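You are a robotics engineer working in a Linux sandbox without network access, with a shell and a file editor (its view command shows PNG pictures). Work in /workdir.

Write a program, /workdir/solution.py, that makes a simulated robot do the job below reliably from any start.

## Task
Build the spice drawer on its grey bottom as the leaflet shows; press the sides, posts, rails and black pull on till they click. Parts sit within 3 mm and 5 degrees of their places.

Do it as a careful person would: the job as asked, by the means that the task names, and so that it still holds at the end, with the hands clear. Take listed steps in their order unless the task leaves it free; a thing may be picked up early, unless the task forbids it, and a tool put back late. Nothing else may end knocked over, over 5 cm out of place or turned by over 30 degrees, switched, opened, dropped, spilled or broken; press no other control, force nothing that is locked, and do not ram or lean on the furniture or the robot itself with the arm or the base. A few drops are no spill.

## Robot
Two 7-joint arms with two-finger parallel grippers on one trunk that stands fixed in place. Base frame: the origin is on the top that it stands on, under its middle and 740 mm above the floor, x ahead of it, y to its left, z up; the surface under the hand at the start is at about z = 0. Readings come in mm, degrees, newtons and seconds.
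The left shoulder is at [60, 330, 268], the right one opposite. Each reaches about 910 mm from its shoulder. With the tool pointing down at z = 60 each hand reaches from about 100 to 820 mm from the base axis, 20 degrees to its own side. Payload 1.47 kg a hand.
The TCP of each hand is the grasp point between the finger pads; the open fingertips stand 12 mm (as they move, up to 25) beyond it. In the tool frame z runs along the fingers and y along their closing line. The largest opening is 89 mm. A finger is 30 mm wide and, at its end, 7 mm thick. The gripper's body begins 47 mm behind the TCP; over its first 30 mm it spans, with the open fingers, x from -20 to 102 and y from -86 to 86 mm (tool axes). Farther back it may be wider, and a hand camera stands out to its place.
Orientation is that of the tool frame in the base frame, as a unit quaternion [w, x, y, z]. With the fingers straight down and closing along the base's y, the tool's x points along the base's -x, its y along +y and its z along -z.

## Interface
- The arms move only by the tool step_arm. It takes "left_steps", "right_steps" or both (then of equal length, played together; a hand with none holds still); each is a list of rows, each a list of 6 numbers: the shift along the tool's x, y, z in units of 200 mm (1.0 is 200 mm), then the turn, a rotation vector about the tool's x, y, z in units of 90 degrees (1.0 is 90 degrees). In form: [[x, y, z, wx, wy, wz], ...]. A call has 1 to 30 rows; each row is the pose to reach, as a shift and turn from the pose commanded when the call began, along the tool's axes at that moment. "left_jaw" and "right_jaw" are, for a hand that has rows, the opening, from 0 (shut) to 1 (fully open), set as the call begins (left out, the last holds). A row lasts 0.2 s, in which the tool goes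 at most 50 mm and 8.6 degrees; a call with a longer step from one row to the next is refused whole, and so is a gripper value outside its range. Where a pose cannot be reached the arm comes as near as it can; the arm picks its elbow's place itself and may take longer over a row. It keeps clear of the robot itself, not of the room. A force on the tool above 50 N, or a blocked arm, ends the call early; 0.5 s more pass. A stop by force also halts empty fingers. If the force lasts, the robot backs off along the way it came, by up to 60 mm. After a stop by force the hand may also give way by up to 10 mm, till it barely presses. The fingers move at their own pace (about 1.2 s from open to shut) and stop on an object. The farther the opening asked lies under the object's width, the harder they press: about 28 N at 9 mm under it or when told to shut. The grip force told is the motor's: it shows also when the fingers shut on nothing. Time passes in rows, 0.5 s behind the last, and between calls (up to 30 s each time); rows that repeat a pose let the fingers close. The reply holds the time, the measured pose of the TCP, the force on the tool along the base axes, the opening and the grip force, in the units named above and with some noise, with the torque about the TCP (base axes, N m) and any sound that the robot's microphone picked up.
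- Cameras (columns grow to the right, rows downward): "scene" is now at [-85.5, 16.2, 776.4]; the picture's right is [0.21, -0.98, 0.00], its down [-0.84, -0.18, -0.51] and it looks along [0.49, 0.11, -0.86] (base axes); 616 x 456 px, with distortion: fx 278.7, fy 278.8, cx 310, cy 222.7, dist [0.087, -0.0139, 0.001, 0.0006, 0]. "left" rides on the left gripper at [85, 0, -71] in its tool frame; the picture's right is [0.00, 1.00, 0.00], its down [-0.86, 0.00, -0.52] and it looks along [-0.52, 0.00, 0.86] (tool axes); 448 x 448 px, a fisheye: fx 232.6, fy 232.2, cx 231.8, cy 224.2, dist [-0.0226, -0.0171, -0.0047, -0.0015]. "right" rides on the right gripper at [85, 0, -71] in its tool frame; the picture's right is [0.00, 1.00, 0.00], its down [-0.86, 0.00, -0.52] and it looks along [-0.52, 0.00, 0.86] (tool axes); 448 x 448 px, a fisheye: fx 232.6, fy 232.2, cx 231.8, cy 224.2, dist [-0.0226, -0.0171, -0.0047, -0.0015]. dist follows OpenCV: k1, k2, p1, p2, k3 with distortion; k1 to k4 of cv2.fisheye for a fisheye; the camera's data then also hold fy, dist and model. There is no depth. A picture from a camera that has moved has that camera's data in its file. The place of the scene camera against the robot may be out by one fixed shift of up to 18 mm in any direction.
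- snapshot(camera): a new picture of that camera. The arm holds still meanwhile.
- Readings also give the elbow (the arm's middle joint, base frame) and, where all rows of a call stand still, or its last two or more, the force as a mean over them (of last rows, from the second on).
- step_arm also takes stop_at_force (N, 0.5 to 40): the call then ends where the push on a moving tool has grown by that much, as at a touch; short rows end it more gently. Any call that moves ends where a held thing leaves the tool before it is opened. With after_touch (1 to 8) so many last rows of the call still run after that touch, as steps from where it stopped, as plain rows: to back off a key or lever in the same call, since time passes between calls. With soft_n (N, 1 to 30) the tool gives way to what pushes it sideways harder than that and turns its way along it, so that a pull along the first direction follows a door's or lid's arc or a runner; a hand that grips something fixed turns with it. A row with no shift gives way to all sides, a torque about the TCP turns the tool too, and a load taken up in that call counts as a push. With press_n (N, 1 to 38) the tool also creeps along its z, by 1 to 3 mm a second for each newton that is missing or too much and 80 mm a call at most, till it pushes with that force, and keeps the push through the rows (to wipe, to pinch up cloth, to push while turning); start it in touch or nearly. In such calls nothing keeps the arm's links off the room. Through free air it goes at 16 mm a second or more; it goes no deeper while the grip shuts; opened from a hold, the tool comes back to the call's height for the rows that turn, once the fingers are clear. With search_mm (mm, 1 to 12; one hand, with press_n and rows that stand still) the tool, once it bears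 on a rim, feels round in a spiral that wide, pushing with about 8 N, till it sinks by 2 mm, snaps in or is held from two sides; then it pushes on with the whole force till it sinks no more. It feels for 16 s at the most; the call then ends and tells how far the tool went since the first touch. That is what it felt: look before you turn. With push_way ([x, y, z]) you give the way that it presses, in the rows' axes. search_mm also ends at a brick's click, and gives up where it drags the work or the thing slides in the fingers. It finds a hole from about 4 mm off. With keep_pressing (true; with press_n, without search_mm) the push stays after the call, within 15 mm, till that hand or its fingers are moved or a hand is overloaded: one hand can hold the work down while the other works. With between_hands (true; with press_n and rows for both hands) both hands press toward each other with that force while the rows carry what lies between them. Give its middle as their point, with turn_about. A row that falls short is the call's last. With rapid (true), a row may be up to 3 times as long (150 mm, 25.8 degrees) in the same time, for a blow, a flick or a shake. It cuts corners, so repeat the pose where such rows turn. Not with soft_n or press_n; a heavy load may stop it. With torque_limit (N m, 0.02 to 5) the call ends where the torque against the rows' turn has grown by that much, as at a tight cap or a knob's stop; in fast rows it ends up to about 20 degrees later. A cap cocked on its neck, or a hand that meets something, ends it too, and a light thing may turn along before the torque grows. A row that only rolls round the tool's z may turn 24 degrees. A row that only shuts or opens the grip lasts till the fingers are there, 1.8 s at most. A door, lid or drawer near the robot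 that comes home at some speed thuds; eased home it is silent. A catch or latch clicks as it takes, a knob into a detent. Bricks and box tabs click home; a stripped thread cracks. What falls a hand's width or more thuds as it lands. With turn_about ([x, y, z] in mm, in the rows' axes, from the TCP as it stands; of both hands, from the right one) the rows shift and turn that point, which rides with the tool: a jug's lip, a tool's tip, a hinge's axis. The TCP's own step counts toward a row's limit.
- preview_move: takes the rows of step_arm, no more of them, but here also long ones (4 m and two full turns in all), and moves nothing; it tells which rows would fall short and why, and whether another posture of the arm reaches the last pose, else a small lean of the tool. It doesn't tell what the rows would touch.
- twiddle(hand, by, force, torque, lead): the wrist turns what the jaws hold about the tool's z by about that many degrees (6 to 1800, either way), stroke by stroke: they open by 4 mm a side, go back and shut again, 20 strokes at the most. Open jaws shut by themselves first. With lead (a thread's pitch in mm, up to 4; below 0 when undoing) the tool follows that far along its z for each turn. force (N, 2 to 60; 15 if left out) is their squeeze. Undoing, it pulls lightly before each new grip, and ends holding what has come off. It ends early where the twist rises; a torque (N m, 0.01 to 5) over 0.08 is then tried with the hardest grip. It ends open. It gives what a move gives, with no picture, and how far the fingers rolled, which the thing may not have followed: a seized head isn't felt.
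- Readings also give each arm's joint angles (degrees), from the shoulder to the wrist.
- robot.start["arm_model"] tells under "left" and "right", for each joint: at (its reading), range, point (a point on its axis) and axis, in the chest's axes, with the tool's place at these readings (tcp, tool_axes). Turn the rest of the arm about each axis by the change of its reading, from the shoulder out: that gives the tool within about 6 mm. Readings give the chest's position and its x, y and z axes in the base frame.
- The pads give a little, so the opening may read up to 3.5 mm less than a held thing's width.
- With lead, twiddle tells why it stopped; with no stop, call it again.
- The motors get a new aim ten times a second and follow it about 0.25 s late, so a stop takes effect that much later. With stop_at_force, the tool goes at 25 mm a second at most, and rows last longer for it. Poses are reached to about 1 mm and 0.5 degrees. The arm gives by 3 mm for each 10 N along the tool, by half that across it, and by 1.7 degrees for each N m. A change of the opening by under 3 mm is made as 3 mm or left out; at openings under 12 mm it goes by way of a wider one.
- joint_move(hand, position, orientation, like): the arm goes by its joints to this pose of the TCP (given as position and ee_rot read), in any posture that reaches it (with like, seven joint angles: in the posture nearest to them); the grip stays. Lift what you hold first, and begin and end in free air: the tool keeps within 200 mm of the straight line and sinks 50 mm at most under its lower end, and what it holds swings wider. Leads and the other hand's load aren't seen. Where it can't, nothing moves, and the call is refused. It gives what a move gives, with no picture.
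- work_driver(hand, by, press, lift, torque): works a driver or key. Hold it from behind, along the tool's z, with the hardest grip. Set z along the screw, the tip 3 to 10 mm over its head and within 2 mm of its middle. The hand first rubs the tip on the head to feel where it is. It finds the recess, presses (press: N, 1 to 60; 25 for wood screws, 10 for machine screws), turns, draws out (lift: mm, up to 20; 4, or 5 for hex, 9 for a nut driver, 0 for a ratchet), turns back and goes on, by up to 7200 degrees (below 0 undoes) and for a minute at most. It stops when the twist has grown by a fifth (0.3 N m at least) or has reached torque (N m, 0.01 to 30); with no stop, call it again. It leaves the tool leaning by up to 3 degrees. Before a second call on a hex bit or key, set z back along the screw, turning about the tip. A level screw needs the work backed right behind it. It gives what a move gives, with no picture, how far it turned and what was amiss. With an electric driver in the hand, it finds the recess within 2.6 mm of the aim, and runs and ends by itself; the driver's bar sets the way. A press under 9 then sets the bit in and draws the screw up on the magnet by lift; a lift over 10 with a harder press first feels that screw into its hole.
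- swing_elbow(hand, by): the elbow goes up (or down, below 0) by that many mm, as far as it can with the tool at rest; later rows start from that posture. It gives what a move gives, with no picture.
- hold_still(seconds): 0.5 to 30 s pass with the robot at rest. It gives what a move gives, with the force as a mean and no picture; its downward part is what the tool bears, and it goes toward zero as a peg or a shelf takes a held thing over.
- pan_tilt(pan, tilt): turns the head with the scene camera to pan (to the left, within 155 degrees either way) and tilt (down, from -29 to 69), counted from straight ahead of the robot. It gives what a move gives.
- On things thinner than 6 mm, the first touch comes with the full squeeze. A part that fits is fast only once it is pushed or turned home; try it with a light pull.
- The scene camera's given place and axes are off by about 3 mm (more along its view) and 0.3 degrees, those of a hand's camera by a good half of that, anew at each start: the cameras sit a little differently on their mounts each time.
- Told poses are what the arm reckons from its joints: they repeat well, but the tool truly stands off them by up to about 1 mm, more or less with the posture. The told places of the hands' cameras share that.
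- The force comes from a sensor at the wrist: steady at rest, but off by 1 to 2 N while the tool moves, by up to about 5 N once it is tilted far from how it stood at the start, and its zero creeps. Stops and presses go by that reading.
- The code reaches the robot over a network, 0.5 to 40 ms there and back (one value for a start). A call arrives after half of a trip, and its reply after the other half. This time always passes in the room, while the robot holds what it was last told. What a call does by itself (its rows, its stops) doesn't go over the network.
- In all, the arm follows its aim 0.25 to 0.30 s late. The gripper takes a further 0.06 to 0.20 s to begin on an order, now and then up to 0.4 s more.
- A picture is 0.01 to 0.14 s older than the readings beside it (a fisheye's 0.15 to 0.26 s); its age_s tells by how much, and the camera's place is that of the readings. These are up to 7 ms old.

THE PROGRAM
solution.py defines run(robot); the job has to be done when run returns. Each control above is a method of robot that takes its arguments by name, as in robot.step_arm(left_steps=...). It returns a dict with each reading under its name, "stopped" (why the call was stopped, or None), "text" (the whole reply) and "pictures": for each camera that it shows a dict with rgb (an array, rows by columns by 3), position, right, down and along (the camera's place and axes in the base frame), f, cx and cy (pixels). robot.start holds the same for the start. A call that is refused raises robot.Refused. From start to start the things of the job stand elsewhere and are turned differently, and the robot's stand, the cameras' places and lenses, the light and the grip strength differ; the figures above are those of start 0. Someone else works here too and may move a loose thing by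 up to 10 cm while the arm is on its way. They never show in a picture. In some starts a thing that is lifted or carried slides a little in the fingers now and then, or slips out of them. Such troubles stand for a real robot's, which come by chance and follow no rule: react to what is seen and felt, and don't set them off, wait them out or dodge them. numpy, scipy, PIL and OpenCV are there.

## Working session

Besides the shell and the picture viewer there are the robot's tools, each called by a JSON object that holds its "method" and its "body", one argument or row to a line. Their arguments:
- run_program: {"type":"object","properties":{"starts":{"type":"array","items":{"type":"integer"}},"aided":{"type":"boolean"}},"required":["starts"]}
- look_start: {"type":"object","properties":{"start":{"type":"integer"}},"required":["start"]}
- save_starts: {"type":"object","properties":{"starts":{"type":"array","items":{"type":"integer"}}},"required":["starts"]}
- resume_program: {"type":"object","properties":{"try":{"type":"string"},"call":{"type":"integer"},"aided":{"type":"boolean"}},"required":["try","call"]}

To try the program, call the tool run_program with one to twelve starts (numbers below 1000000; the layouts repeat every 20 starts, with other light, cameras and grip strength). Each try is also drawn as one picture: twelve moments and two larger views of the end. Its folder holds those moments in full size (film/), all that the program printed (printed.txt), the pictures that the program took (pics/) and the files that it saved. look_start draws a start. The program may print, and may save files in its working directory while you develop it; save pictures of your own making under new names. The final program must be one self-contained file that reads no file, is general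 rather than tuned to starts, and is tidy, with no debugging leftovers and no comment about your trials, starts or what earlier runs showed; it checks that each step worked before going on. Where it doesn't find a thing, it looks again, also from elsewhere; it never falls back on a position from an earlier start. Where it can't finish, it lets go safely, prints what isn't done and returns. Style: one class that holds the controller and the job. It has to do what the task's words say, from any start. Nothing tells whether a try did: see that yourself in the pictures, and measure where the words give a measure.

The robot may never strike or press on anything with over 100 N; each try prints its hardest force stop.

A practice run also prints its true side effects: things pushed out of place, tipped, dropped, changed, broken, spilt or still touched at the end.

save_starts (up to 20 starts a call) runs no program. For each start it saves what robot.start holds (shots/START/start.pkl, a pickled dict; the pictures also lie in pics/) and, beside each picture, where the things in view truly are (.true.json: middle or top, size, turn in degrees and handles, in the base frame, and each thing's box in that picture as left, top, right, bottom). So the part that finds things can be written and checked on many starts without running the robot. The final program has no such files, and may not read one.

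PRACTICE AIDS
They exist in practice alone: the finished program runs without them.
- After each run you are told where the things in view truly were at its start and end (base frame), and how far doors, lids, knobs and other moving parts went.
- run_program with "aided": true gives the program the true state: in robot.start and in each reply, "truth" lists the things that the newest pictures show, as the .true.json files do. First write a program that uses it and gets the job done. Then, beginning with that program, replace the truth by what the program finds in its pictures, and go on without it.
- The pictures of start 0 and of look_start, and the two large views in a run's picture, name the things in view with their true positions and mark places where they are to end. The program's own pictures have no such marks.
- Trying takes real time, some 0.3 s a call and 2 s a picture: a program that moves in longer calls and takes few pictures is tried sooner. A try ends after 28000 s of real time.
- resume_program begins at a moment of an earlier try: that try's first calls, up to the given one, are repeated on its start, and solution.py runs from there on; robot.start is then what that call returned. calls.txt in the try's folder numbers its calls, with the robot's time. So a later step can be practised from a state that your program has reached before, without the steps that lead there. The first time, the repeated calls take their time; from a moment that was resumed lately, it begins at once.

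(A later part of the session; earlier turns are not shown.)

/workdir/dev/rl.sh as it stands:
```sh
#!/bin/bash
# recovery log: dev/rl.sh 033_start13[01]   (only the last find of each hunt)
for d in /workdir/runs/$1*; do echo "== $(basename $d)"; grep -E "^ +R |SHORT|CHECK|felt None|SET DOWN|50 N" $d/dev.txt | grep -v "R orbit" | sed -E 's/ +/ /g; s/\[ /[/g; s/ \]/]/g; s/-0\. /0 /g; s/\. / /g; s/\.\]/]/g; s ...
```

```bash
cd /workdir; for s in 55 171 177 161 166 179; do dev/rl.sh 035_start$s | cut -c1-260; done
```

```text
== 035_start55
 DROPPED left side #30 [-2 -6 -99 -10 1 -4]
 retrieve left side #30
 found [-14 151 6 87 0 5] 0.61 e[0.6 -4.4 0.8] tilt 86 (3) | grasp #51 c1.4 w 56 open 76 depth 15 lean 0 tilt 3 | snatch True 56.1 short 0.3 | hang True #63 14.1 | in hand [-1.6 -2.8 0.9 -1 0.1 -0.4] 0.54 | take_over True #80 14.1  | SET DOWN #82 | retrieved F
 DROPPED front #219 [4 9 -75 -8 2 -1]
 retrieve front #219
 found [-26 383 37 54 -3 1] 0.60 e[-1.4 6 5.7] tilt 55 (3) | grasp #240 c8.7 w 18 open 39 depth 21 lean 0 tilt 25 | snatch True 18.0 short 0.4 | SET DOWN #246 | retrieved False 114 s | felt None | SET DOWN #290
 DROPPED walnut divider 3 #568 [-3 -6 -58 -1 -3 -1]
 retrieve walnut divider 3 #568
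 found [-23 -305 18 0 0 1] 0.59 e[1.1 0.5 -1.1] tilt 0 (3) | grasp #589 c0.8 w 6 open 24 depth 21 lean 0 tilt 0 | snatch True 6.0 short 0.1 | hang True #601 6.0 | in hand [2.2 1.8 0.4 -9.8 -0.2 0] 0.53 | take_over False #616 76.8  | in hand [63.1 -9.4 1.3 -177
 SHORT ["left hand out of reach, approached as far as the arm can: row 12 (row 12: the arm would meet the robot's body; 
 found [87 -117 58 -93 0 64] 0.61 e[1 0.1 -0.6] tilt 90 (8) | grasp #697 c7.7 w 45 open 65 depth 5 lean 0 tilt 3 | snatch True 44.7 short 0.1 | hang True #709 6.0 | in hand [-1.4 1 -0.4 5.1 -0.3 -0.2] 0.46 | take_over True #726 6.0 reversed | SET DOWN #728 | r
 retrieve post 1 #1343
 found [-115 -94 54 178 -10 -89] 0.52 e[-31.9 30 -22.6] tilt 3 (3) | grasp #1364 c25.4 w 10 open 17 depth 7 lean 0 tilt 29 | snatch False 16.8 short 6.7
 found [-116 -96 54 -159 15 93] 0.53 e[-32.3 29.5 -23] tilt 2 (3) | grasp #1388 c35.3 w 10 open 20 depth 5 lean 0 tilt 41 | snatch True 9.9 short 1.9 | hang False #1395 0.0
 found [47 -222 7 142 5 71] 0.41 e[110.9 -60.3 -8.2] tilt 91 (9) | grasp #1456 c2.8 w 10 open 31 depth 17 lean 0 tilt 8 | snatch False 30.9 short 15.4
 found [46 -221 6 -112 -4 -109] 0.41 e[111.1 -60.1 -9.4] tilt 91 (12) | grasp #1542 c4.7 w 10 open 31 depth 20 lean 2 tilt 15 | snatch False 30.9 short 25.3
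 found [47 -220 4 -131 -1 -107] 0.43 e[111.1 -59.4 -10.5] tilt 91 (7) | grasp #1596 c6.5 w 10 open 30 depth 12 lean 0 tilt 2 | snatch False 30.0 short 14.9
 found [47 -221 6 112 4 72] 0.42 e[111.4 -60.2 -9.2] tilt 91 (9) | grasp #1660 c10.0 w 10 open 22 depth 21 lean 5 tilt 16 | snatch False 21.9 short 13.9
 found [38 -212 4 33 1 -105] 0.41 e[-48.8 193.7 -3.7] tilt 0 (9) | grasp #1726 c8.0 w 10 open 30 depth 22 lean 0 tilt 5 | snatch False 30.0 short 25.2
 found [39 -214 5 -41 1 75] 0.41 e[-48.1 191.9 -2.7] tilt 0 (9) | grasp #1790 c9.5 w 10 open 25 depth 13 lean 0 tilt 2 | snatch False 24.9 short 15.2
== 035_start171
 | felt None
 DROPPED front #166 [-59 209 -103 0 0 -43]
 retrieve front #166
 found [-62 174 40 59 0 0] 0.63 e[-1.3 4.3 6.7] tilt 59 (3) | grasp #187 c30.4 w 18 open 44 depth 4 lean 0 tilt 26
 STOP stopped in row 3 (left hand): the force on the tool passed its limit at 50 N (the readings are from after the stop | snatch False 43.0 short 0.4
 found [-62 174 40 59 0 0] 0.61 e[-0.9 5 7.2] tilt 59 (3) | grasp #215 c33.7 w 18 open 45 depth 4 lean 0 tilt 29
 STOP stopped in row 3 (left hand): the force on the tool passed its limit at 50 N (the readings are from after the stop | snatch False 44.8 short -0.6
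 found [-61 173 40 58 0 -0] 0.62 e[-0.9 4.9 7.2] tilt 59 (3) | grasp #243 c35.6 w 18 open 39 depth 3 lean 0 tilt 25 | snatch False 38.8 short 0.2
 found [-60 175 40 59 0 -0] 0.60 e[-0.1 4.8 6.9] tilt 59 (3) | drag #271 [15 -2 -0] c31.9 tilt 0
 found [-57 174 40 58 0 -0] 0.63 e[-1.1 4.9 6.9] tilt 59 (3) | drag #297 [-5 0 -0] c35.4 tilt 1
 found [-57 173 41 59 0 -0] 0.62 e[-1.1 4.6 7.5] tilt 59 (3) | grasp #323 c36.1 w 18 open 43 depth 3 lean 0 tilt 30
 STOP stopped in row 1 (left hand): the force on the tool passed its limit at 50 N (the readings are from after the stop | snatch False 43.0 short 0.5
 found [-56 174 40 59 0 -0] 0.60 e[-1 4.9 7.1] tilt 59 (3) | drag #349 [7 4 -0] c36.5 tilt 0
 found [-52 176 40 60 0 -0] 0.63 e[-0.3 4.7 6.8] tilt 60 (3) | grasp #375 c42.4 w 18 open 45 depth 3 lean 0 tilt 25 | snatch False 44.8 short 0.2
== 035_start177
 DROPPED front #124 [1 3 -36 0 -1 3]
 retrieve front #124
 found [-19 376 29 68 -3 -1] 0.40 e[0.1 3 2.6] tilt 72 (9) | grasp #185 c17.8 w 18 open 32 depth 20 lean 0 tilt 46 | snatch False 32.1 short 15.2
 found [-21 389 22 87 -7 2] 0.40 e[-0.9 2.2 2.3] tilt 90 (12) | grasp #273 c22.3 w 18 open 45 depth 13 lean 1 tilt 62
== 035_start161
 DROPPED right side #61 [-1 -3 -55 -4 1 1]
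 retrieve right side #61
 found [-18 -155 5 -87 0 0] 0.49 e[0.3 4.8 0.2] tilt 86 (3) | grasp #82 c1.3 w 56 open 77 depth 14 lean 0 tilt 3 | snatch True 55.9 short -0.1 | hang True #94 14.0 | in hand [0.6 7.4 0.9 0.1 -0.3 1.4] 0.55 | take_over True #111 14.0  | SET DOWN #113 | retrieve
 DROPPED back #218 [-11 -3 -123 4 6 -9]
 retrieve back #218
 found [-25 -344 24 0 0 8] 0.54 e[0.7 -0.7 -0] tilt 0 (3) | grasp #239 c0.8 w 12 open 33 depth 18 lean 0 tilt 0 | snatch True 12.0 short 0.2 | hang True #251 12.0 | in hand [-0.1 0.5 0 -0.2 -0.2 0] 0.57 | take_over True #268 12.0  | SET DOWN #270 | retrieved F
 DROPPED front #335 [-3 -5 -38 2 1 -0]
 retrieve front #335
 found [-21 384 26 74 -4 1] 0.45 e[-0.3 3.9 1.9] tilt 76 (9) | grasp #396 c14.9 w 18 open 35 depth 18 lean 0 tilt 41 | snatch False 34.8 short 20.6
 found [77 645 -8 104 2 1] 0.48 e[98.7 265.3 -32.4] tilt 76 (9) | grasp #460 c14.5 w 18 open 40 depth 22 lean 5 tilt 42
 STOP stopped in row 5 (left hand): the force on the tool passed its limit at 50 N (the readings are from after the stop
== 035_start166
 DROPPED front #133 [2 1 -58 5 0 2]
 retrieve front #133
 found [-8 401 28 82 1 6] 0.58 e[1.1 1.1 6.8] tilt 79 (3) | grasp #154 c24.5 w 18 open 28 depth 17 lean 0 tilt 48 | snatch False 28.1 short 14.8
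 found [-6 416 21 91 0 7] 0.56 e[-0.8 -0.9 6.9] tilt 90 (3) | grasp #180 c18.9 w 18 open 42 depth 21 lean 0 tilt 55
== 035_start179
 DROPPED left side #30 [11 38 -95 0 0 -0]
 retrieve left side #30
 found [-7 190 3 -90 0 -0] 0.66 e[0.3 4.9 0.1] tilt 90 (3) | drag #51 [-11 -18 -0] c3.5 tilt 0
 found [-9 178 3 -90 0 7] 0.64 e[-0.1 5.5 0.1] tilt 90 (3) | grasp #77 c3.5 w 56 open 64 depth 18 lean 0 tilt 0 | snatch True 56.1 short 0.2 | hang True #89 13.9 | in hand [-2.4 2.5 0.1 1 -0.1 -0.1] 0.50 | take_over True #106 13.9  | SET DOWN #108 | retrieved 
 DROPPED front #230 [6 -9 -123 -12 -6 -6]
 retrieve front #230
 found [-18 386 37 56 -3 3] 0.51 e[-1 6.2 5.8] tilt 57 (3) | grasp #251 c8.9 w 18 open 42 depth 19 lean 0 tilt 26 | snatch True 18.0 short -0.4 | SET DOWN #257 | retrieved False 155 s | felt None
 DROPPED walnut divider 1 #519 [11 -48 -146 0 0 21]
 retrieve walnut divider 1 #519
 found [-15 -207 -1 92 0 -21] 0.59 e[0.2 0.6 -0.3] tilt 90 (3) | grasp #540 c5.0 w 45 open 61 depth 7 lean 0 tilt 2 | snatch True 44.9 short -0.1 | hang True #552 6.1 | in hand [0.1 -1.8 0.3 -2.4 0.2 -0.1] 0.59 | take_over True #569 6.1  | SET DOWN #571 | retr
 DROPPED walnut divider 2 #641 [-4 -5 -126 5 -5 7]
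 retrieve walnut divider 2 #641
 found [-22 -257 19 1 0 -6] 0.57 e[0.4 1.1 -0.3] tilt 0 (3) | grasp #662 c0.8 w 6 open 28 depth 19 lean 1 tilt 1 | snatch True 6.1 short -0.1 | hang True #674 6.1 | in hand [0.3 -0.3 0.5 -1.1 0 -0] 0.56 | take_over True #691 6.1  | SET DOWN #693 | retrieved Fa
 retrieve left rail #938
 found [-67 331 -10 70 -1 -3] 0.51 e[0.2 -1.8 -0.9] tilt 180 (3) | grasp #959 c5.7 w 13 open 36 depth 8 lean 0 tilt 10 | snatch True 11.9 short 1.6 | hang True #971 13.3 | in hand [-2 2.2 0.1 99.3 0.1 -0.7] 0.61 | take_over True #988 11.6  | SET DOWN #990 | re
 DROPPED left rail #1094 [2 -9 -77 10 -1 0]
 retrieve left rail #1094
 found [-63 385 -8 -76 0 -1] 0.54 e[1.7 2 1.4] tilt 0 (3) | grasp #1115 c3.4 w 13 open 34 depth 10 lean 0 tilt 14 | snatch True 11.9 short 1.4 | hang True #1127 13.3 | in hand [-3.1 1.3 0.1 98.6 0.2 0.4] 0.64 | take_over True #1144 11.9  | SET DOWN #1146 | ret
 retrieve right rail #1758
 found [-9 -150 -10 -88 0 5] 0.68 e[-0.1 1.3 -1.5] tilt 0 (3) | drag #1779 [5 -3 0] c32.9 tilt 15
 found [-4 -149 -11 111 0 4] 0.64 e[-1.7 1.9 -1.5] tilt 0 (3) | grasp #1805 c17.9 w 13 open 17 depth 4 lean 0 tilt 21 | snatch True 12.9 short 0.4 | hang True #1817 13.3 | in hand [1.5 0.6 0.7 -95.2 0.1 -0] 0.53 | take_over True #1834 11.9  | SET DOWN #1836 | 
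```

```bash
cd /workdir; ls; ls dev; wc -l dev/sol.py; sed -n 1,330p dev/sol.py
```

```text
data
dev
pics
runs
shots
solution.py
start0
v
aided.py
aided2.py
aided3.py
ba.py
base.py
bench.py
c1.py
c2.py
cal0.npy
calls.py
cam.py
cases.py
data.py
drops.py
dump.py
e1.py
e2.py
e3.py
e4.py
e5.py
e6.py
ex.sh
found_c.pkl
found_c0.pkl
found_h.pkl
found_h0.pkl
g1.py
k1.py
kin.py
lg.sh
log.sh
mock.py
ov.sh
p1.py
p2.py
pics.py
pr.py
r2.py
r3.py
rec.py
rect.py
replay.py
rl.sh
s1.py
s2.py
s3.py
s4.py
s5.py
s6.py
scene.py
search.py
show.py
sol.py
sol_v1.py
sol_v2.py
sol_v3.py
sol_v4.py
sol_v5.py
sol_v6.py
sol_v7.py
state.pkl
state.py
sv.py
t1.py
t2.py
t3.py
t4.py
t5.py
t6.py
t7.py
t8.py
views.py
vis.py
x1.py
x2.py
x3.py
x4.py
x5.py
x6.py
x7.py
1300 dev/sol.py
"""Builds the spice drawer from its kit, in the leaflet's order.

Parts are found by fitting their outlines to the hand cameras' pictures, and go in by feel.
Lengths are in mm, angles in degrees, forces in N. A part's frame sits in the middle of its top
face with x along it; the drawer's frame is that of its bottom, x to the back and y to the left.
"""
import itertools
import math
import re
from collections import namedtuple
from types import SimpleNamespace as Record

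import cv2
import numpy as np
from numpy.linalg import inv, norm
from scipy.optimize import least_squares
from scipy.spatial.transform import Rotation


def pose(x=0.0, y=0.0, z=0.0, roll=0.0, pitch=0.0, yaw=0.0):
    T = np.eye(4)
    T[:3, :3] = Rotation.from_euler('xyz', [roll, pitch, yaw], degrees=True).as_matrix()
    T[:3, 3] = x, y, z
    return T


def figures(T):
    """The six numbers that pose() takes."""
    return np.r_[T[:3, 3], Rotation.from_matrix(T[:3, :3]).as_euler('xyz', degrees=True)]


def poses(shifts, spins):
    """A stack of poses, from rows of x, y, z and of roll, pitch, yaw."""
    T = np.tile(np.eye(4), (len(spins), 1, 1))
    T[:, :3, :3], T[:, :3, 3] = Rotation.from_euler('xyz', spins, degrees=True).as_matrix(), shifts
    return T


def moved(T, points):
    return points @ np.swapaxes(T[..., :3, :3], -1, -2) + (T[:, None, :3, 3] if T.ndim == 3 else T[:3, 3])


def raised(T, by):
    return pose(z=by) @ T


def at_height(T, z):
    return raised(T, z - T[2, 3])


def turned(T, yaw):
    """T turned about the vertical through its own origin."""
    return pose(*T[:3, 3], yaw=yaw) @ pose(*-T[:3, 3]) @ T


def levelled(T):
    return pose(*figures(T) * [1, 1, 1, 0, 0, 1])


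def line(A, B, step=49.0):
    """Poses from A to B, at most a step apart and turning no faster than a row may."""
    length, spin = norm(B[:3, 3] - A[:3, 3]), Rotation.from_matrix(A[:3, :3].T @ B[:3, :3]).as_rotvec()
    turn = 23 if length + norm(spin[:2]) < 1e-4 else 8.5
    count = max(1, math.ceil(max(length / step, np.degrees(norm(spin)) / turn)))
    path = []
    for share in np.arange(1, count + 1) / count:
        T = A + (B - A) * share
        T[:3, :3] = A[:3, :3] @ Rotation.from_rotvec(spin * share).as_matrix()
        path.append(T)
    return path


def stroke(a, b):
    """An edge, cut into short strokes of seven points each."""
    a, b = np.array(a, float), np.array(b, float)
    length = norm(b - a)
    trim = (b - a) * min(1 / length, 0.25)
    return np.linspace(a + trim, b - trim, 7 * math.ceil(length / 10)).reshape(-1, 7, 3)


def uprights(spans, ys, z0, z1):
    return [stroke((x, y, z0), (x, y, z1)) for span in spans for x in span for y in ys]


def board(x0, x1, y0, y1, z=0.0, grooves=(), depth=0.0):
    """The edges of a board's top face, with grooves (from, to) in its y0 face."""
    cuts = [c for a, b in grooves for c in ((a, y0, z), (a, y0 + depth, z), (b, y0 + depth, z), (b, y0, z))]
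    corners = [(x0, y0, z)] + cuts + [(x1, y0, z), (x1, y1, z), (x0, y1, z)]
    return [stroke(a, b) for a, b in zip(corners, corners[1:] + corners[:1])]


def block(x0, x1, y0, y1, z0, z1):
    return board(x0, x1, y0, y1, z0) + board(x0, x1, y0, y1, z1) + uprights([(x0, x1)], (y0, y1), z0, z1)


def ring(x, y, z, radius):
    angle = np.linspace(0, 2 * np.pi, 56, endpoint=False).reshape(8, 7)
    return [np.stack([x + radius * np.cos(angle), y + radius * np.sin(angle), z + 0 * angle], -1)]


def shape(top, *boxes, marks=(), rods=(), bulk=None, mirror=1, grey=True):
    """What a part looks like. Its boxes (x0, x1, y0, y1, z0, z1) hide what lies behind them.

    Upright, it is found by the edges of its top. Lying anyhow, it is found by the edges of its bulk, by the marks
    that tell its faces apart and by the flanks of its rods (x, z0, z1, radius, weight). Lines of negative weight
    must not show: they run on beyond its ends. Its core is the middle of its bulk, with x along it.
    """
    flip = np.array([1, mirror, 1])
    bulk = np.reshape(bulk or boxes[0], (3, 2))
    slim = np.ptp(bulk, axis=1).argmax() == 2
    lines = [(edge, 0, 2) for edge in marks]
    if not slim:
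        lines += [(edge, 0, 1) for edge in block(*bulk.ravel())]
        lines += [(stroke((x * 1.04, y, z), (x + np.sign(x) * 22, y, z)), 0, -2) for x, y, z in itertools.product(*bulk)]
    lines += [(stroke((x, 0, z0), (x, 0, z1)), side * radius, weight) for x, z0, z1, radius, weight in rods for side in (1, -1)]
    strokes, radii, weights = map(np.array, zip(*[(one * flip, radius, weight) for edge, radius, weight in lines for one in edge]))
    ways, core = strokes[:, -1] - strokes[:, 0], pose(*bulk.mean(1), pitch=90 * slim)
    half = np.abs(np.ptp(bulk, axis=1) / 2 @ core[:3, :3])
    hull = list(itertools.product(np.linspace(-1, 1, 1 + int(half[0] / 6) * 2), (-0.8, 0.8), (-0.9, 0.9)))
    return Record(strokes=np.concatenate(top) * flip, boxes=np.sort(np.reshape(boxes, (-1, 3, 2)) * flip[:, None]),
                  points=strokes[:, 3], ways=ways / norm(ways, axis=1, keepdims=True), radii=radii, weights=weights,
                  core=core, half=half, hull=moved(core, hull * half), grey=grey)


SLOTS = [(x - 3.3, x + 3.3) for x in (-58.5, 0, 58.5)]
NOTCHES = [(x - 3.4, x + 3.4) for x in (-56, 0, 56)]
GROOVES = [(-121.2, -112.8), (111.7, 124.3)]
POST_HOLES = ring(-85, 0, 0, 2.6) + ring(85, 0, 0, 2.6)
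INNER_BOARD = (-120.5, 120.5, -26.7, -19.1, -95, -39)

BOTTOM = shape(board(-130, 130, -131, 131) + [r for x in (-90, 60) for y in (-124, 124) for r in ring(x, y, 0, 3.2)],
               (-130, 130, -131, 131, -16, 0))
LEFT_SIDE, RIGHT_SIDE = (
    shape(board(-130, 130, -7, 7, 0, GROOVES, 4) + POST_HOLES, (-130, 130, -7, 7, -56, 0), mirror=mirror,
          marks=POST_HOLES + uprights(GROOVES, [-7], -56, 0), rods=[(x, -57, -65, 2.7, 4) for x in (-90, 60)])
    for mirror in (1, -1))
BACK = shape(board(-120.5, 120.5, -6, 6, 0, SLOTS, 3) + uprights(SLOTS, [-6], 0, -40), (-120.5, 120.5, -6, 6, -56, 0),
             marks=uprights(SLOTS, [-6], -56, 0))
FRONT = shape(board(-145, -60.5, -9, 9) + board(60.5, 145, -9, 9) + [stroke((-60, y, -2.5), (60, y, -2.5)) for y in (-9, 9)]
              + board(*INNER_BOARD[:4], -39, SLOTS, 3) + uprights(SLOTS, [-26.7], -39, -79),
              (-145, 145, -9, 9, -103, -2.5), (-145, -60.5, -9, 9, -3, 0), (60.5, 145, -9, 9, -3, 0), INNER_BOARD,
              marks=block(*INNER_BOARD) + uprights(SLOTS, [-26.7], -95, -39), bulk=(-145, 145, -9, 9, -103, 0), grey=False)
OAK = shape([edge for a, b in np.reshape([-115, *np.ravel(NOTCHES), 115], (4, 2)) for edge in board(a, b, -3, 3)],
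            (-115, 115, -3, 3, -45, 0), marks=uprights(NOTCHES, (-3, 3), -22.5, 0), grey=False)
WALNUT = shape(board(-116.5, 116.5, -3, 3), (-116.5, 116.5, -3, 3, -45, 0), marks=uprights(SLOTS, (-3, 3), -45, -22.5), grey=False)
POST = shape(ring(0, 0, 0, 2.25) + ring(0, 0, -7, 5) + uprights([[0]], (-5, 5), -8, -32), (-3.5, 3.5, -3.5, 3.5, -32, -7),
             rods=[(0, z, z - 6, 4.4, 1 if -40 < z < 0 else -2) for z in (14, 8, -8, -14, -20, -26, -42, -48)]
             + [(0, z, z - 7, 2.2, 1) for z in (0, -33)], bulk=(-5, 5, -5, 5, -40, 0))
RAIL = shape(board(-105, 105, -6, 6), (-105, 105, -6, 6, -13, 0), marks=ring(-85, 0, -13, 2.6) + ring(85, 0, -13, 2.6))
PULL = shape(board(-60, 60, -19, 19), (-60, 60, -19, 19, -14.5, 0),
             marks=[stroke((-60, y, -14.5), (60, y, -14.5)) for y in (-4.7, -2.2)])

# The table, the kit's board with its racks, and the leaflet's stand, in the drawer's frame.
KIT = np.reshape([(-999, 999, -999, 999, -99, -31), (-183, 147, -479, 479, -31, -16), (-130, 130, -131, 131, -16, 0)]
                 + [(x - 19, x + 19, y - 19, y + 19, -16, -10) for x in (-122, 122) for y in (-122, 122)]
                 + [(-131, 96, y - 10, y + 10, -16, -4) for y in (-190, 190)] + [(-141, -38, -405, -388, -16, -4)]
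                 + [(x - 8, x + 8, y0, y1, -16, -4) for x in (-112, 76) for y0, y1 in ((213, 327), (-372, -213), (404, 457))]
                 + [(x - 8.5, x + 8.5, y - 8.5, y + 8.5, -16, -4) for x, y in ((32, -405), (87, -405), (72, 365), (117, 365))]
                 + [(x - 9, x + 9, y - 6, y + 6, -16, -4) for x in (-153, 17) for y in (363, -452)], (-1, 3, 2))
LEAFLET = np.array([[(157, 450), (-320, 320), (-31, 10)]])
SPARE_HOLE = pose(42, -190, 28)

# Points on the outside of a finger, from the middle of its pad's end, and of the gripper's body and camera.
FINGER = np.array([(x, y, z) for x in range(-15, 16, 5)
                   for y, z in [(0, 0), (3.5, 0), (7, 0), (10, -6), (12.5, -12)] + list(np.linspace((12.5, -42), (48, -62), 8))])
BODY = np.array([(x, y, -47) for x in range(-24, 103, 6) for y in (-42, -21, 0, 21, 42)])

BOTTOM_TOP = 31.0
DOWN = pose(roll=180)
SIGN = {'left': 1, 'right': -1}
OTHER = {'left': 'right', 'right': 'left'}
SHOULDER = {hand: np.array([60, 330 * sign]) for hand, sign in SIGN.items()}
FULL_OPENING = 89.0
FINGERTIPS = 24.5
PAD_MIDDLE = 12.0
WRIST = 247.0
TRAVEL_HEIGHT = 185.0
STATION_POSTURE = [17, -10, 0, 149, 103, 79, 40]
USUAL_MISS = np.array([0.6, 0.6, 0.6, 0.3, 0.3, 0.3])
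ENDS = np.array([-1, 1])
ZIGZAG = [(0, y) for y in (0.8, 1.6, 0.4, -0.6, -1.4, -2.2, -1, 0, 1, 2, 2.8, 1.6, 0.4, -0.8, -2, -3, -1.5, 0, 1.5)]
LENGTHWISE = [(x, 0) for x in (0.6, -0.6, 1.2, -1.2, 0.3, -0.3, 1.8, -1.8, 0.9, -0.9, 2.4, -2.4)]
RINGS = [(0, 0)] + [(r * math.cos(a), r * math.sin(a)) for r, n in ((1.4, 6), (2.7, 10)) for a in np.arange(n) * 2 * np.pi / n]

INSIDE = np.c_[np.linspace(-0.7, 0.7, 9), np.resize([0.4, 0, -0.4], 9), np.repeat([0.4, -0.4, 0], 3)]
SLANTS = np.array([(0, 0), (-0.2, 0), (0.2, 0), (-0.1, -0.08), (0.1, 0.08)])

Gate = namedtuple('Gate', 'height edge half rubs short', defaults=[0, 0, RINGS, 0])


def leaflet():
    """The parts in the order in which they go in.

    rack and seat are a part's places in the kit and in the drawer, both in the drawer's frame; grasp is
    the TCP's x and z on it; guides are the parts that it goes into; clicks are the x at which it is pressed on.
    At a gate it has to find its way into something: it is then height over its seat, and its leading edge,
    at z = edge, reaches half to either side. rubs are the offsets at which the way in is felt for, and short
    is how far one end can keep off its wall.
    """
    parts = []

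    def add(name, form, hand, rack, seat, width, grasp, gates, guides, clicks=()):
        parts.append(Record(name=name, shape=form, hand=hand, rack=pose(*rack), seat=seat, width=width, grasp=grasp,
                            gates=gates, guides=guides, clicks=clicks, home=None, place=None, done=False))

    add('left side', LEFT_SIDE, 'left', (-18, 190, 52), pose(0, 124, 56), 14, (0, 0), [Gate(9.5)], ('bottom',), [0, 130, -45, 45])
    add('right side', RIGHT_SIDE, 'right', (-18, -190, 52), pose(0, -124, 56), 14, (0, 0), [Gate(9.5)], ('bottom',), [0, 130, -45, 45])
    add('back', BACK, 'right', (-18, -352, 40), pose(118, 0, 56, yaw=-90), 12, (0, -10), [Gate(56, -56, 120, ZIGZAG, 1.1)], ('side',))
    add('front', FRONT, 'left', (-18, 438, 91), pose(-139.9, 0, 95, yaw=90), 18, (0, -10), [Gate(56, -95, 120, ZIGZAG, 1.1)], ('side',))
    for n in range(3):
        add(f'oak divider {n + 1}', OAK, 'left', (-18, 232 + 40 * n, 29), pose(-0.4, 58.5 * (n - 1), 45),
            6, (0, -8), [Gate(56, -45, 114, ZIGZAG, 0.9)], ('back', 'front'))
    for n in range(3):
        add(f'walnut divider {n + 1}', WALNUT, 'right', (-18, -232 - 40 * n, 29), pose(55.6 - 56 * n, 0, 45, yaw=-90),
            6, (29, -8), [Gate(56, -45, 116, [(0, 0)] * 5, 3), Gate(45, -45, 58.5, LENGTHWISE), Gate(22.5, -22.5, 58.5, ZIGZAG)], ('oak', 'side'))
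    for n, (hand, x, y) in enumerate((('right', 32, -405), ('right', 87, -405), ('left', 72, 365), ('left', 117, 365))):
        add(f'post {n + 1}', POST, hand, (x, y, 28), pose(170 * (n % 2) - 85, 124 * SIGN[hand], 88),
            10, (0, 0), [Gate(8)], (f'{hand} side',), [0])
    for hand, y in (('left', 363), ('right', -452)):
        add(f'{hand} rail', RAIL, hand, (-68, y, 9), pose(0, 124 * SIGN[hand], 94),
            12, (0, 4), [Gate(7)], (f'{hand} side',), [0])
    add('pull', PULL, 'right', (-88, -403, 8.3), pose(-146.9, 0, 95, yaw=-90), 38, (4, 4),
        [Gate(14.5, rubs=RINGS[:1] + LENGTHWISE[:4] + RINGS[1:])], ('front',), [0])
    return parts


def project(view, points, eye=None):
    eye = view.eye if eye is None else eye
    q = (points - eye[:3, 3]) @ eye[:3, :3]
    radius = np.hypot(q[..., 0], q[..., 1]) + 1e-9
    angle = np.arctan2(radius, q[..., 2])
    bent = angle * np.polyval(view.lens, np.minimum(angle, 1.2) ** 2)
    return q[..., :2] * (bent / radius)[..., None] * view.focal + view.centre


def cast(starts, ways, solids, margin=0.0):
    """How far along its way each ray first meets one of the solids (pose, boxes), these shrunk by the margin."""
    reach = np.inf
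    for T, boxes in solids:
        start, way = (np.moveaxis(np.float32(v), -1, 0).copy() for v in (moved(inv(T), starts), ways @ T[:3, :3] + 1e-9))
        for box in np.float32(boxes + (margin, -margin)):
            a, b = (np.array([(box[k, end] - start[k]) / way[k] for k in range(3)]) for end in (0, 1))
            enter, leave = np.minimum(a, b).max(0), np.maximum(a, b).min(0)
            reach = np.where((enter < leave) & (leave > 0), np.minimum(reach, enter), reach)
    return reach


def in_sight(view, points, solids):
    """Which points lie in the picture with neither the gripper nor one of the solids before them."""
    uv = project(view, points)
    size = view.image.shape[0]
    free = (norm(uv - view.centre, axis=-1) < 0.482 * size) & (uv[..., 1] < 0.78 * size) & (uv[..., 0] < size - 5)
    return free & (cast(points, view.eye[:3, 3] - points, solids + [view.fingers], 0.9) >= 1)


def colours(view, uv):
    flat = uv.reshape(-1, uv.shape[-2], 2).astype(np.float32)
    return cv2.remap(view.image, flat, None, cv2.INTER_CUBIC).reshape(*uv.shape[:-1], 3)


def sureness(slope, colour):
    """How surely a change of colour per pixel is an edge, from 0 to 1."""
    return slope ** 2 / (slope ** 2 + (2.5 + 0.025 * colour.mean(-1)) ** 2)


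def edges_near(view, strokes, reach):
    """For each stroke: its pixel and normal, and the offsets and weights of the edges along that normal."""
    uv = project(view, strokes)
    along = np.gradient(uv, axis=1)
    normal = along[..., ::-1] * [1, -1] / (norm(along, axis=-1, keepdims=True) + 1e-9)
    steps = np.arange(-2 * reach - 2, 2 * reach + 3) / 2
    profile = colours(view, uv[:, :, None] + normal[:, :, None] * steps[:, None]).mean(1)
    slope = norm(profile[:, 2:] - profile[:, :-2], axis=-1)
    a, b, c = slope[:, :-2], slope[:, 1:-1], slope[:, 2:]
    peak = (b > a) & (b >= c)
    offset = steps[2:-2] + np.where(peak, (c - a) / (4 * (2 * b - a - c) + 1e-9), 0)
    return uv[:, 3], normal[:, 3], offset, peak * sureness(b, profile[:, 2:-2])


def fit(view, strokes, T, span, slack, solids):
    """The pose near T that lays the strokes on the picture's edges, and the share of them that are there.

    For each of the six figures of a pose, span is how far to search and slack how far it is apt to be off.
    """
    slack = np.array(slack) + 1e-9
    strokes = strokes[in_sight(view, moved(T, strokes[:, ::3]), solids).all(1)]
    if len(strokes) < 5:
        return Record(pose=T, score=0.0)

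    def rates(q, normal):
        uv = [project(view, moved(T @ pose(*q + d), strokes[:, 3])) for d in np.eye(7, 6) / 10]
        return 10 * ((uv[:6] - uv[6]) * normal).sum(-1).T

    q = np.zeros(6)
    if any(span):
        J = rates(q, edges_near(view, moved(T, strokes), 1)[1])
        reach = int(min(45, np.abs(J * span).sum(1).max() + 3))
        offset, weight = edges_near(view, moved(T, strokes), reach)[2:]
        bins = np.arange(-2 * reach, 2 * reach + 1) / 2
        counts = np.minimum(np.ceil(np.percentile(np.abs(J), 97, axis=0) * span), 18).astype(int)
        grid = np.array(list(itertools.product(*[np.linspace(-s, s, 2 * n + 1) if n else [0] for s, n in zip(span, counts)])))
        total = -0.5 * ((grid / slack) ** 2).sum(1)
        for j, o, w in zip(J, offset, weight):
            total += np.interp(grid @ j, bins, (w * np.exp(-(bins[:, None] - o) ** 2 / 1.6)).max(1), 0, 0)
        q = grid[total.argmax()]
    for width in (1.2, 0.8, 0.6, 0.5):
        uv, normal, offset, weight = edges_near(view, moved(T @ pose(*q), strokes), 3)
        best = np.arange(len(uv)), (weight * np.exp(-offset ** 2 / 3)).argmax(1)
        offset, weight = offset[best], weight[best]
        J, step = rates(q, normal) * slack, np.zeros(6)
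        for _ in range(4):
            trust = weight / (1 + ((offset - J @ step) / width) ** 2) ** 2 / 0.5 ** 2
            step = np.linalg.solve((J.T * trust) @ J + np.eye(6), (J.T * trust) @ offset - q / slack)
        q = q + step * slack
    hits = weight * np.exp(-(offset - J @ step) ** 2 / 1.5)
    return Record(pose=T @ pose(*q), score=hits.mean(), hits=hits, strokes=strokes, trust=trust, normal=normal,
                  seen=uv + normal * offset[:, None])


def sweep(view, form, T, reach, yaws, cell):
    """Level poses within reach of T at which the picture shows something like the form's top, best first."""
    strokes = form.strokes[np.abs(form.strokes[..., 2]).max(1) < 3]
    inner = int(reach / cell)
    outer = inner + int(norm(strokes, axis=-1).max() / cell) + 2
    x, y = np.mgrid[-outer:outer + 1, -outer:outer + 1] * cell
    plane = np.stack([x, y, 0 * x], -1) + T[:3, 3]
    flat = cv2.GaussianBlur(colours(view, project(view, plane)), (0, 0), 0.8)
    free = in_sight(view, plane, [])
    dx, dy = np.gradient(flat, axis=(0, 1))
    maps = [free * sureness(0.6 * norm(dx * math.sin(a) - dy * math.cos(a), axis=-1), flat) for a in np.arange(12) * np.pi / 12]
```

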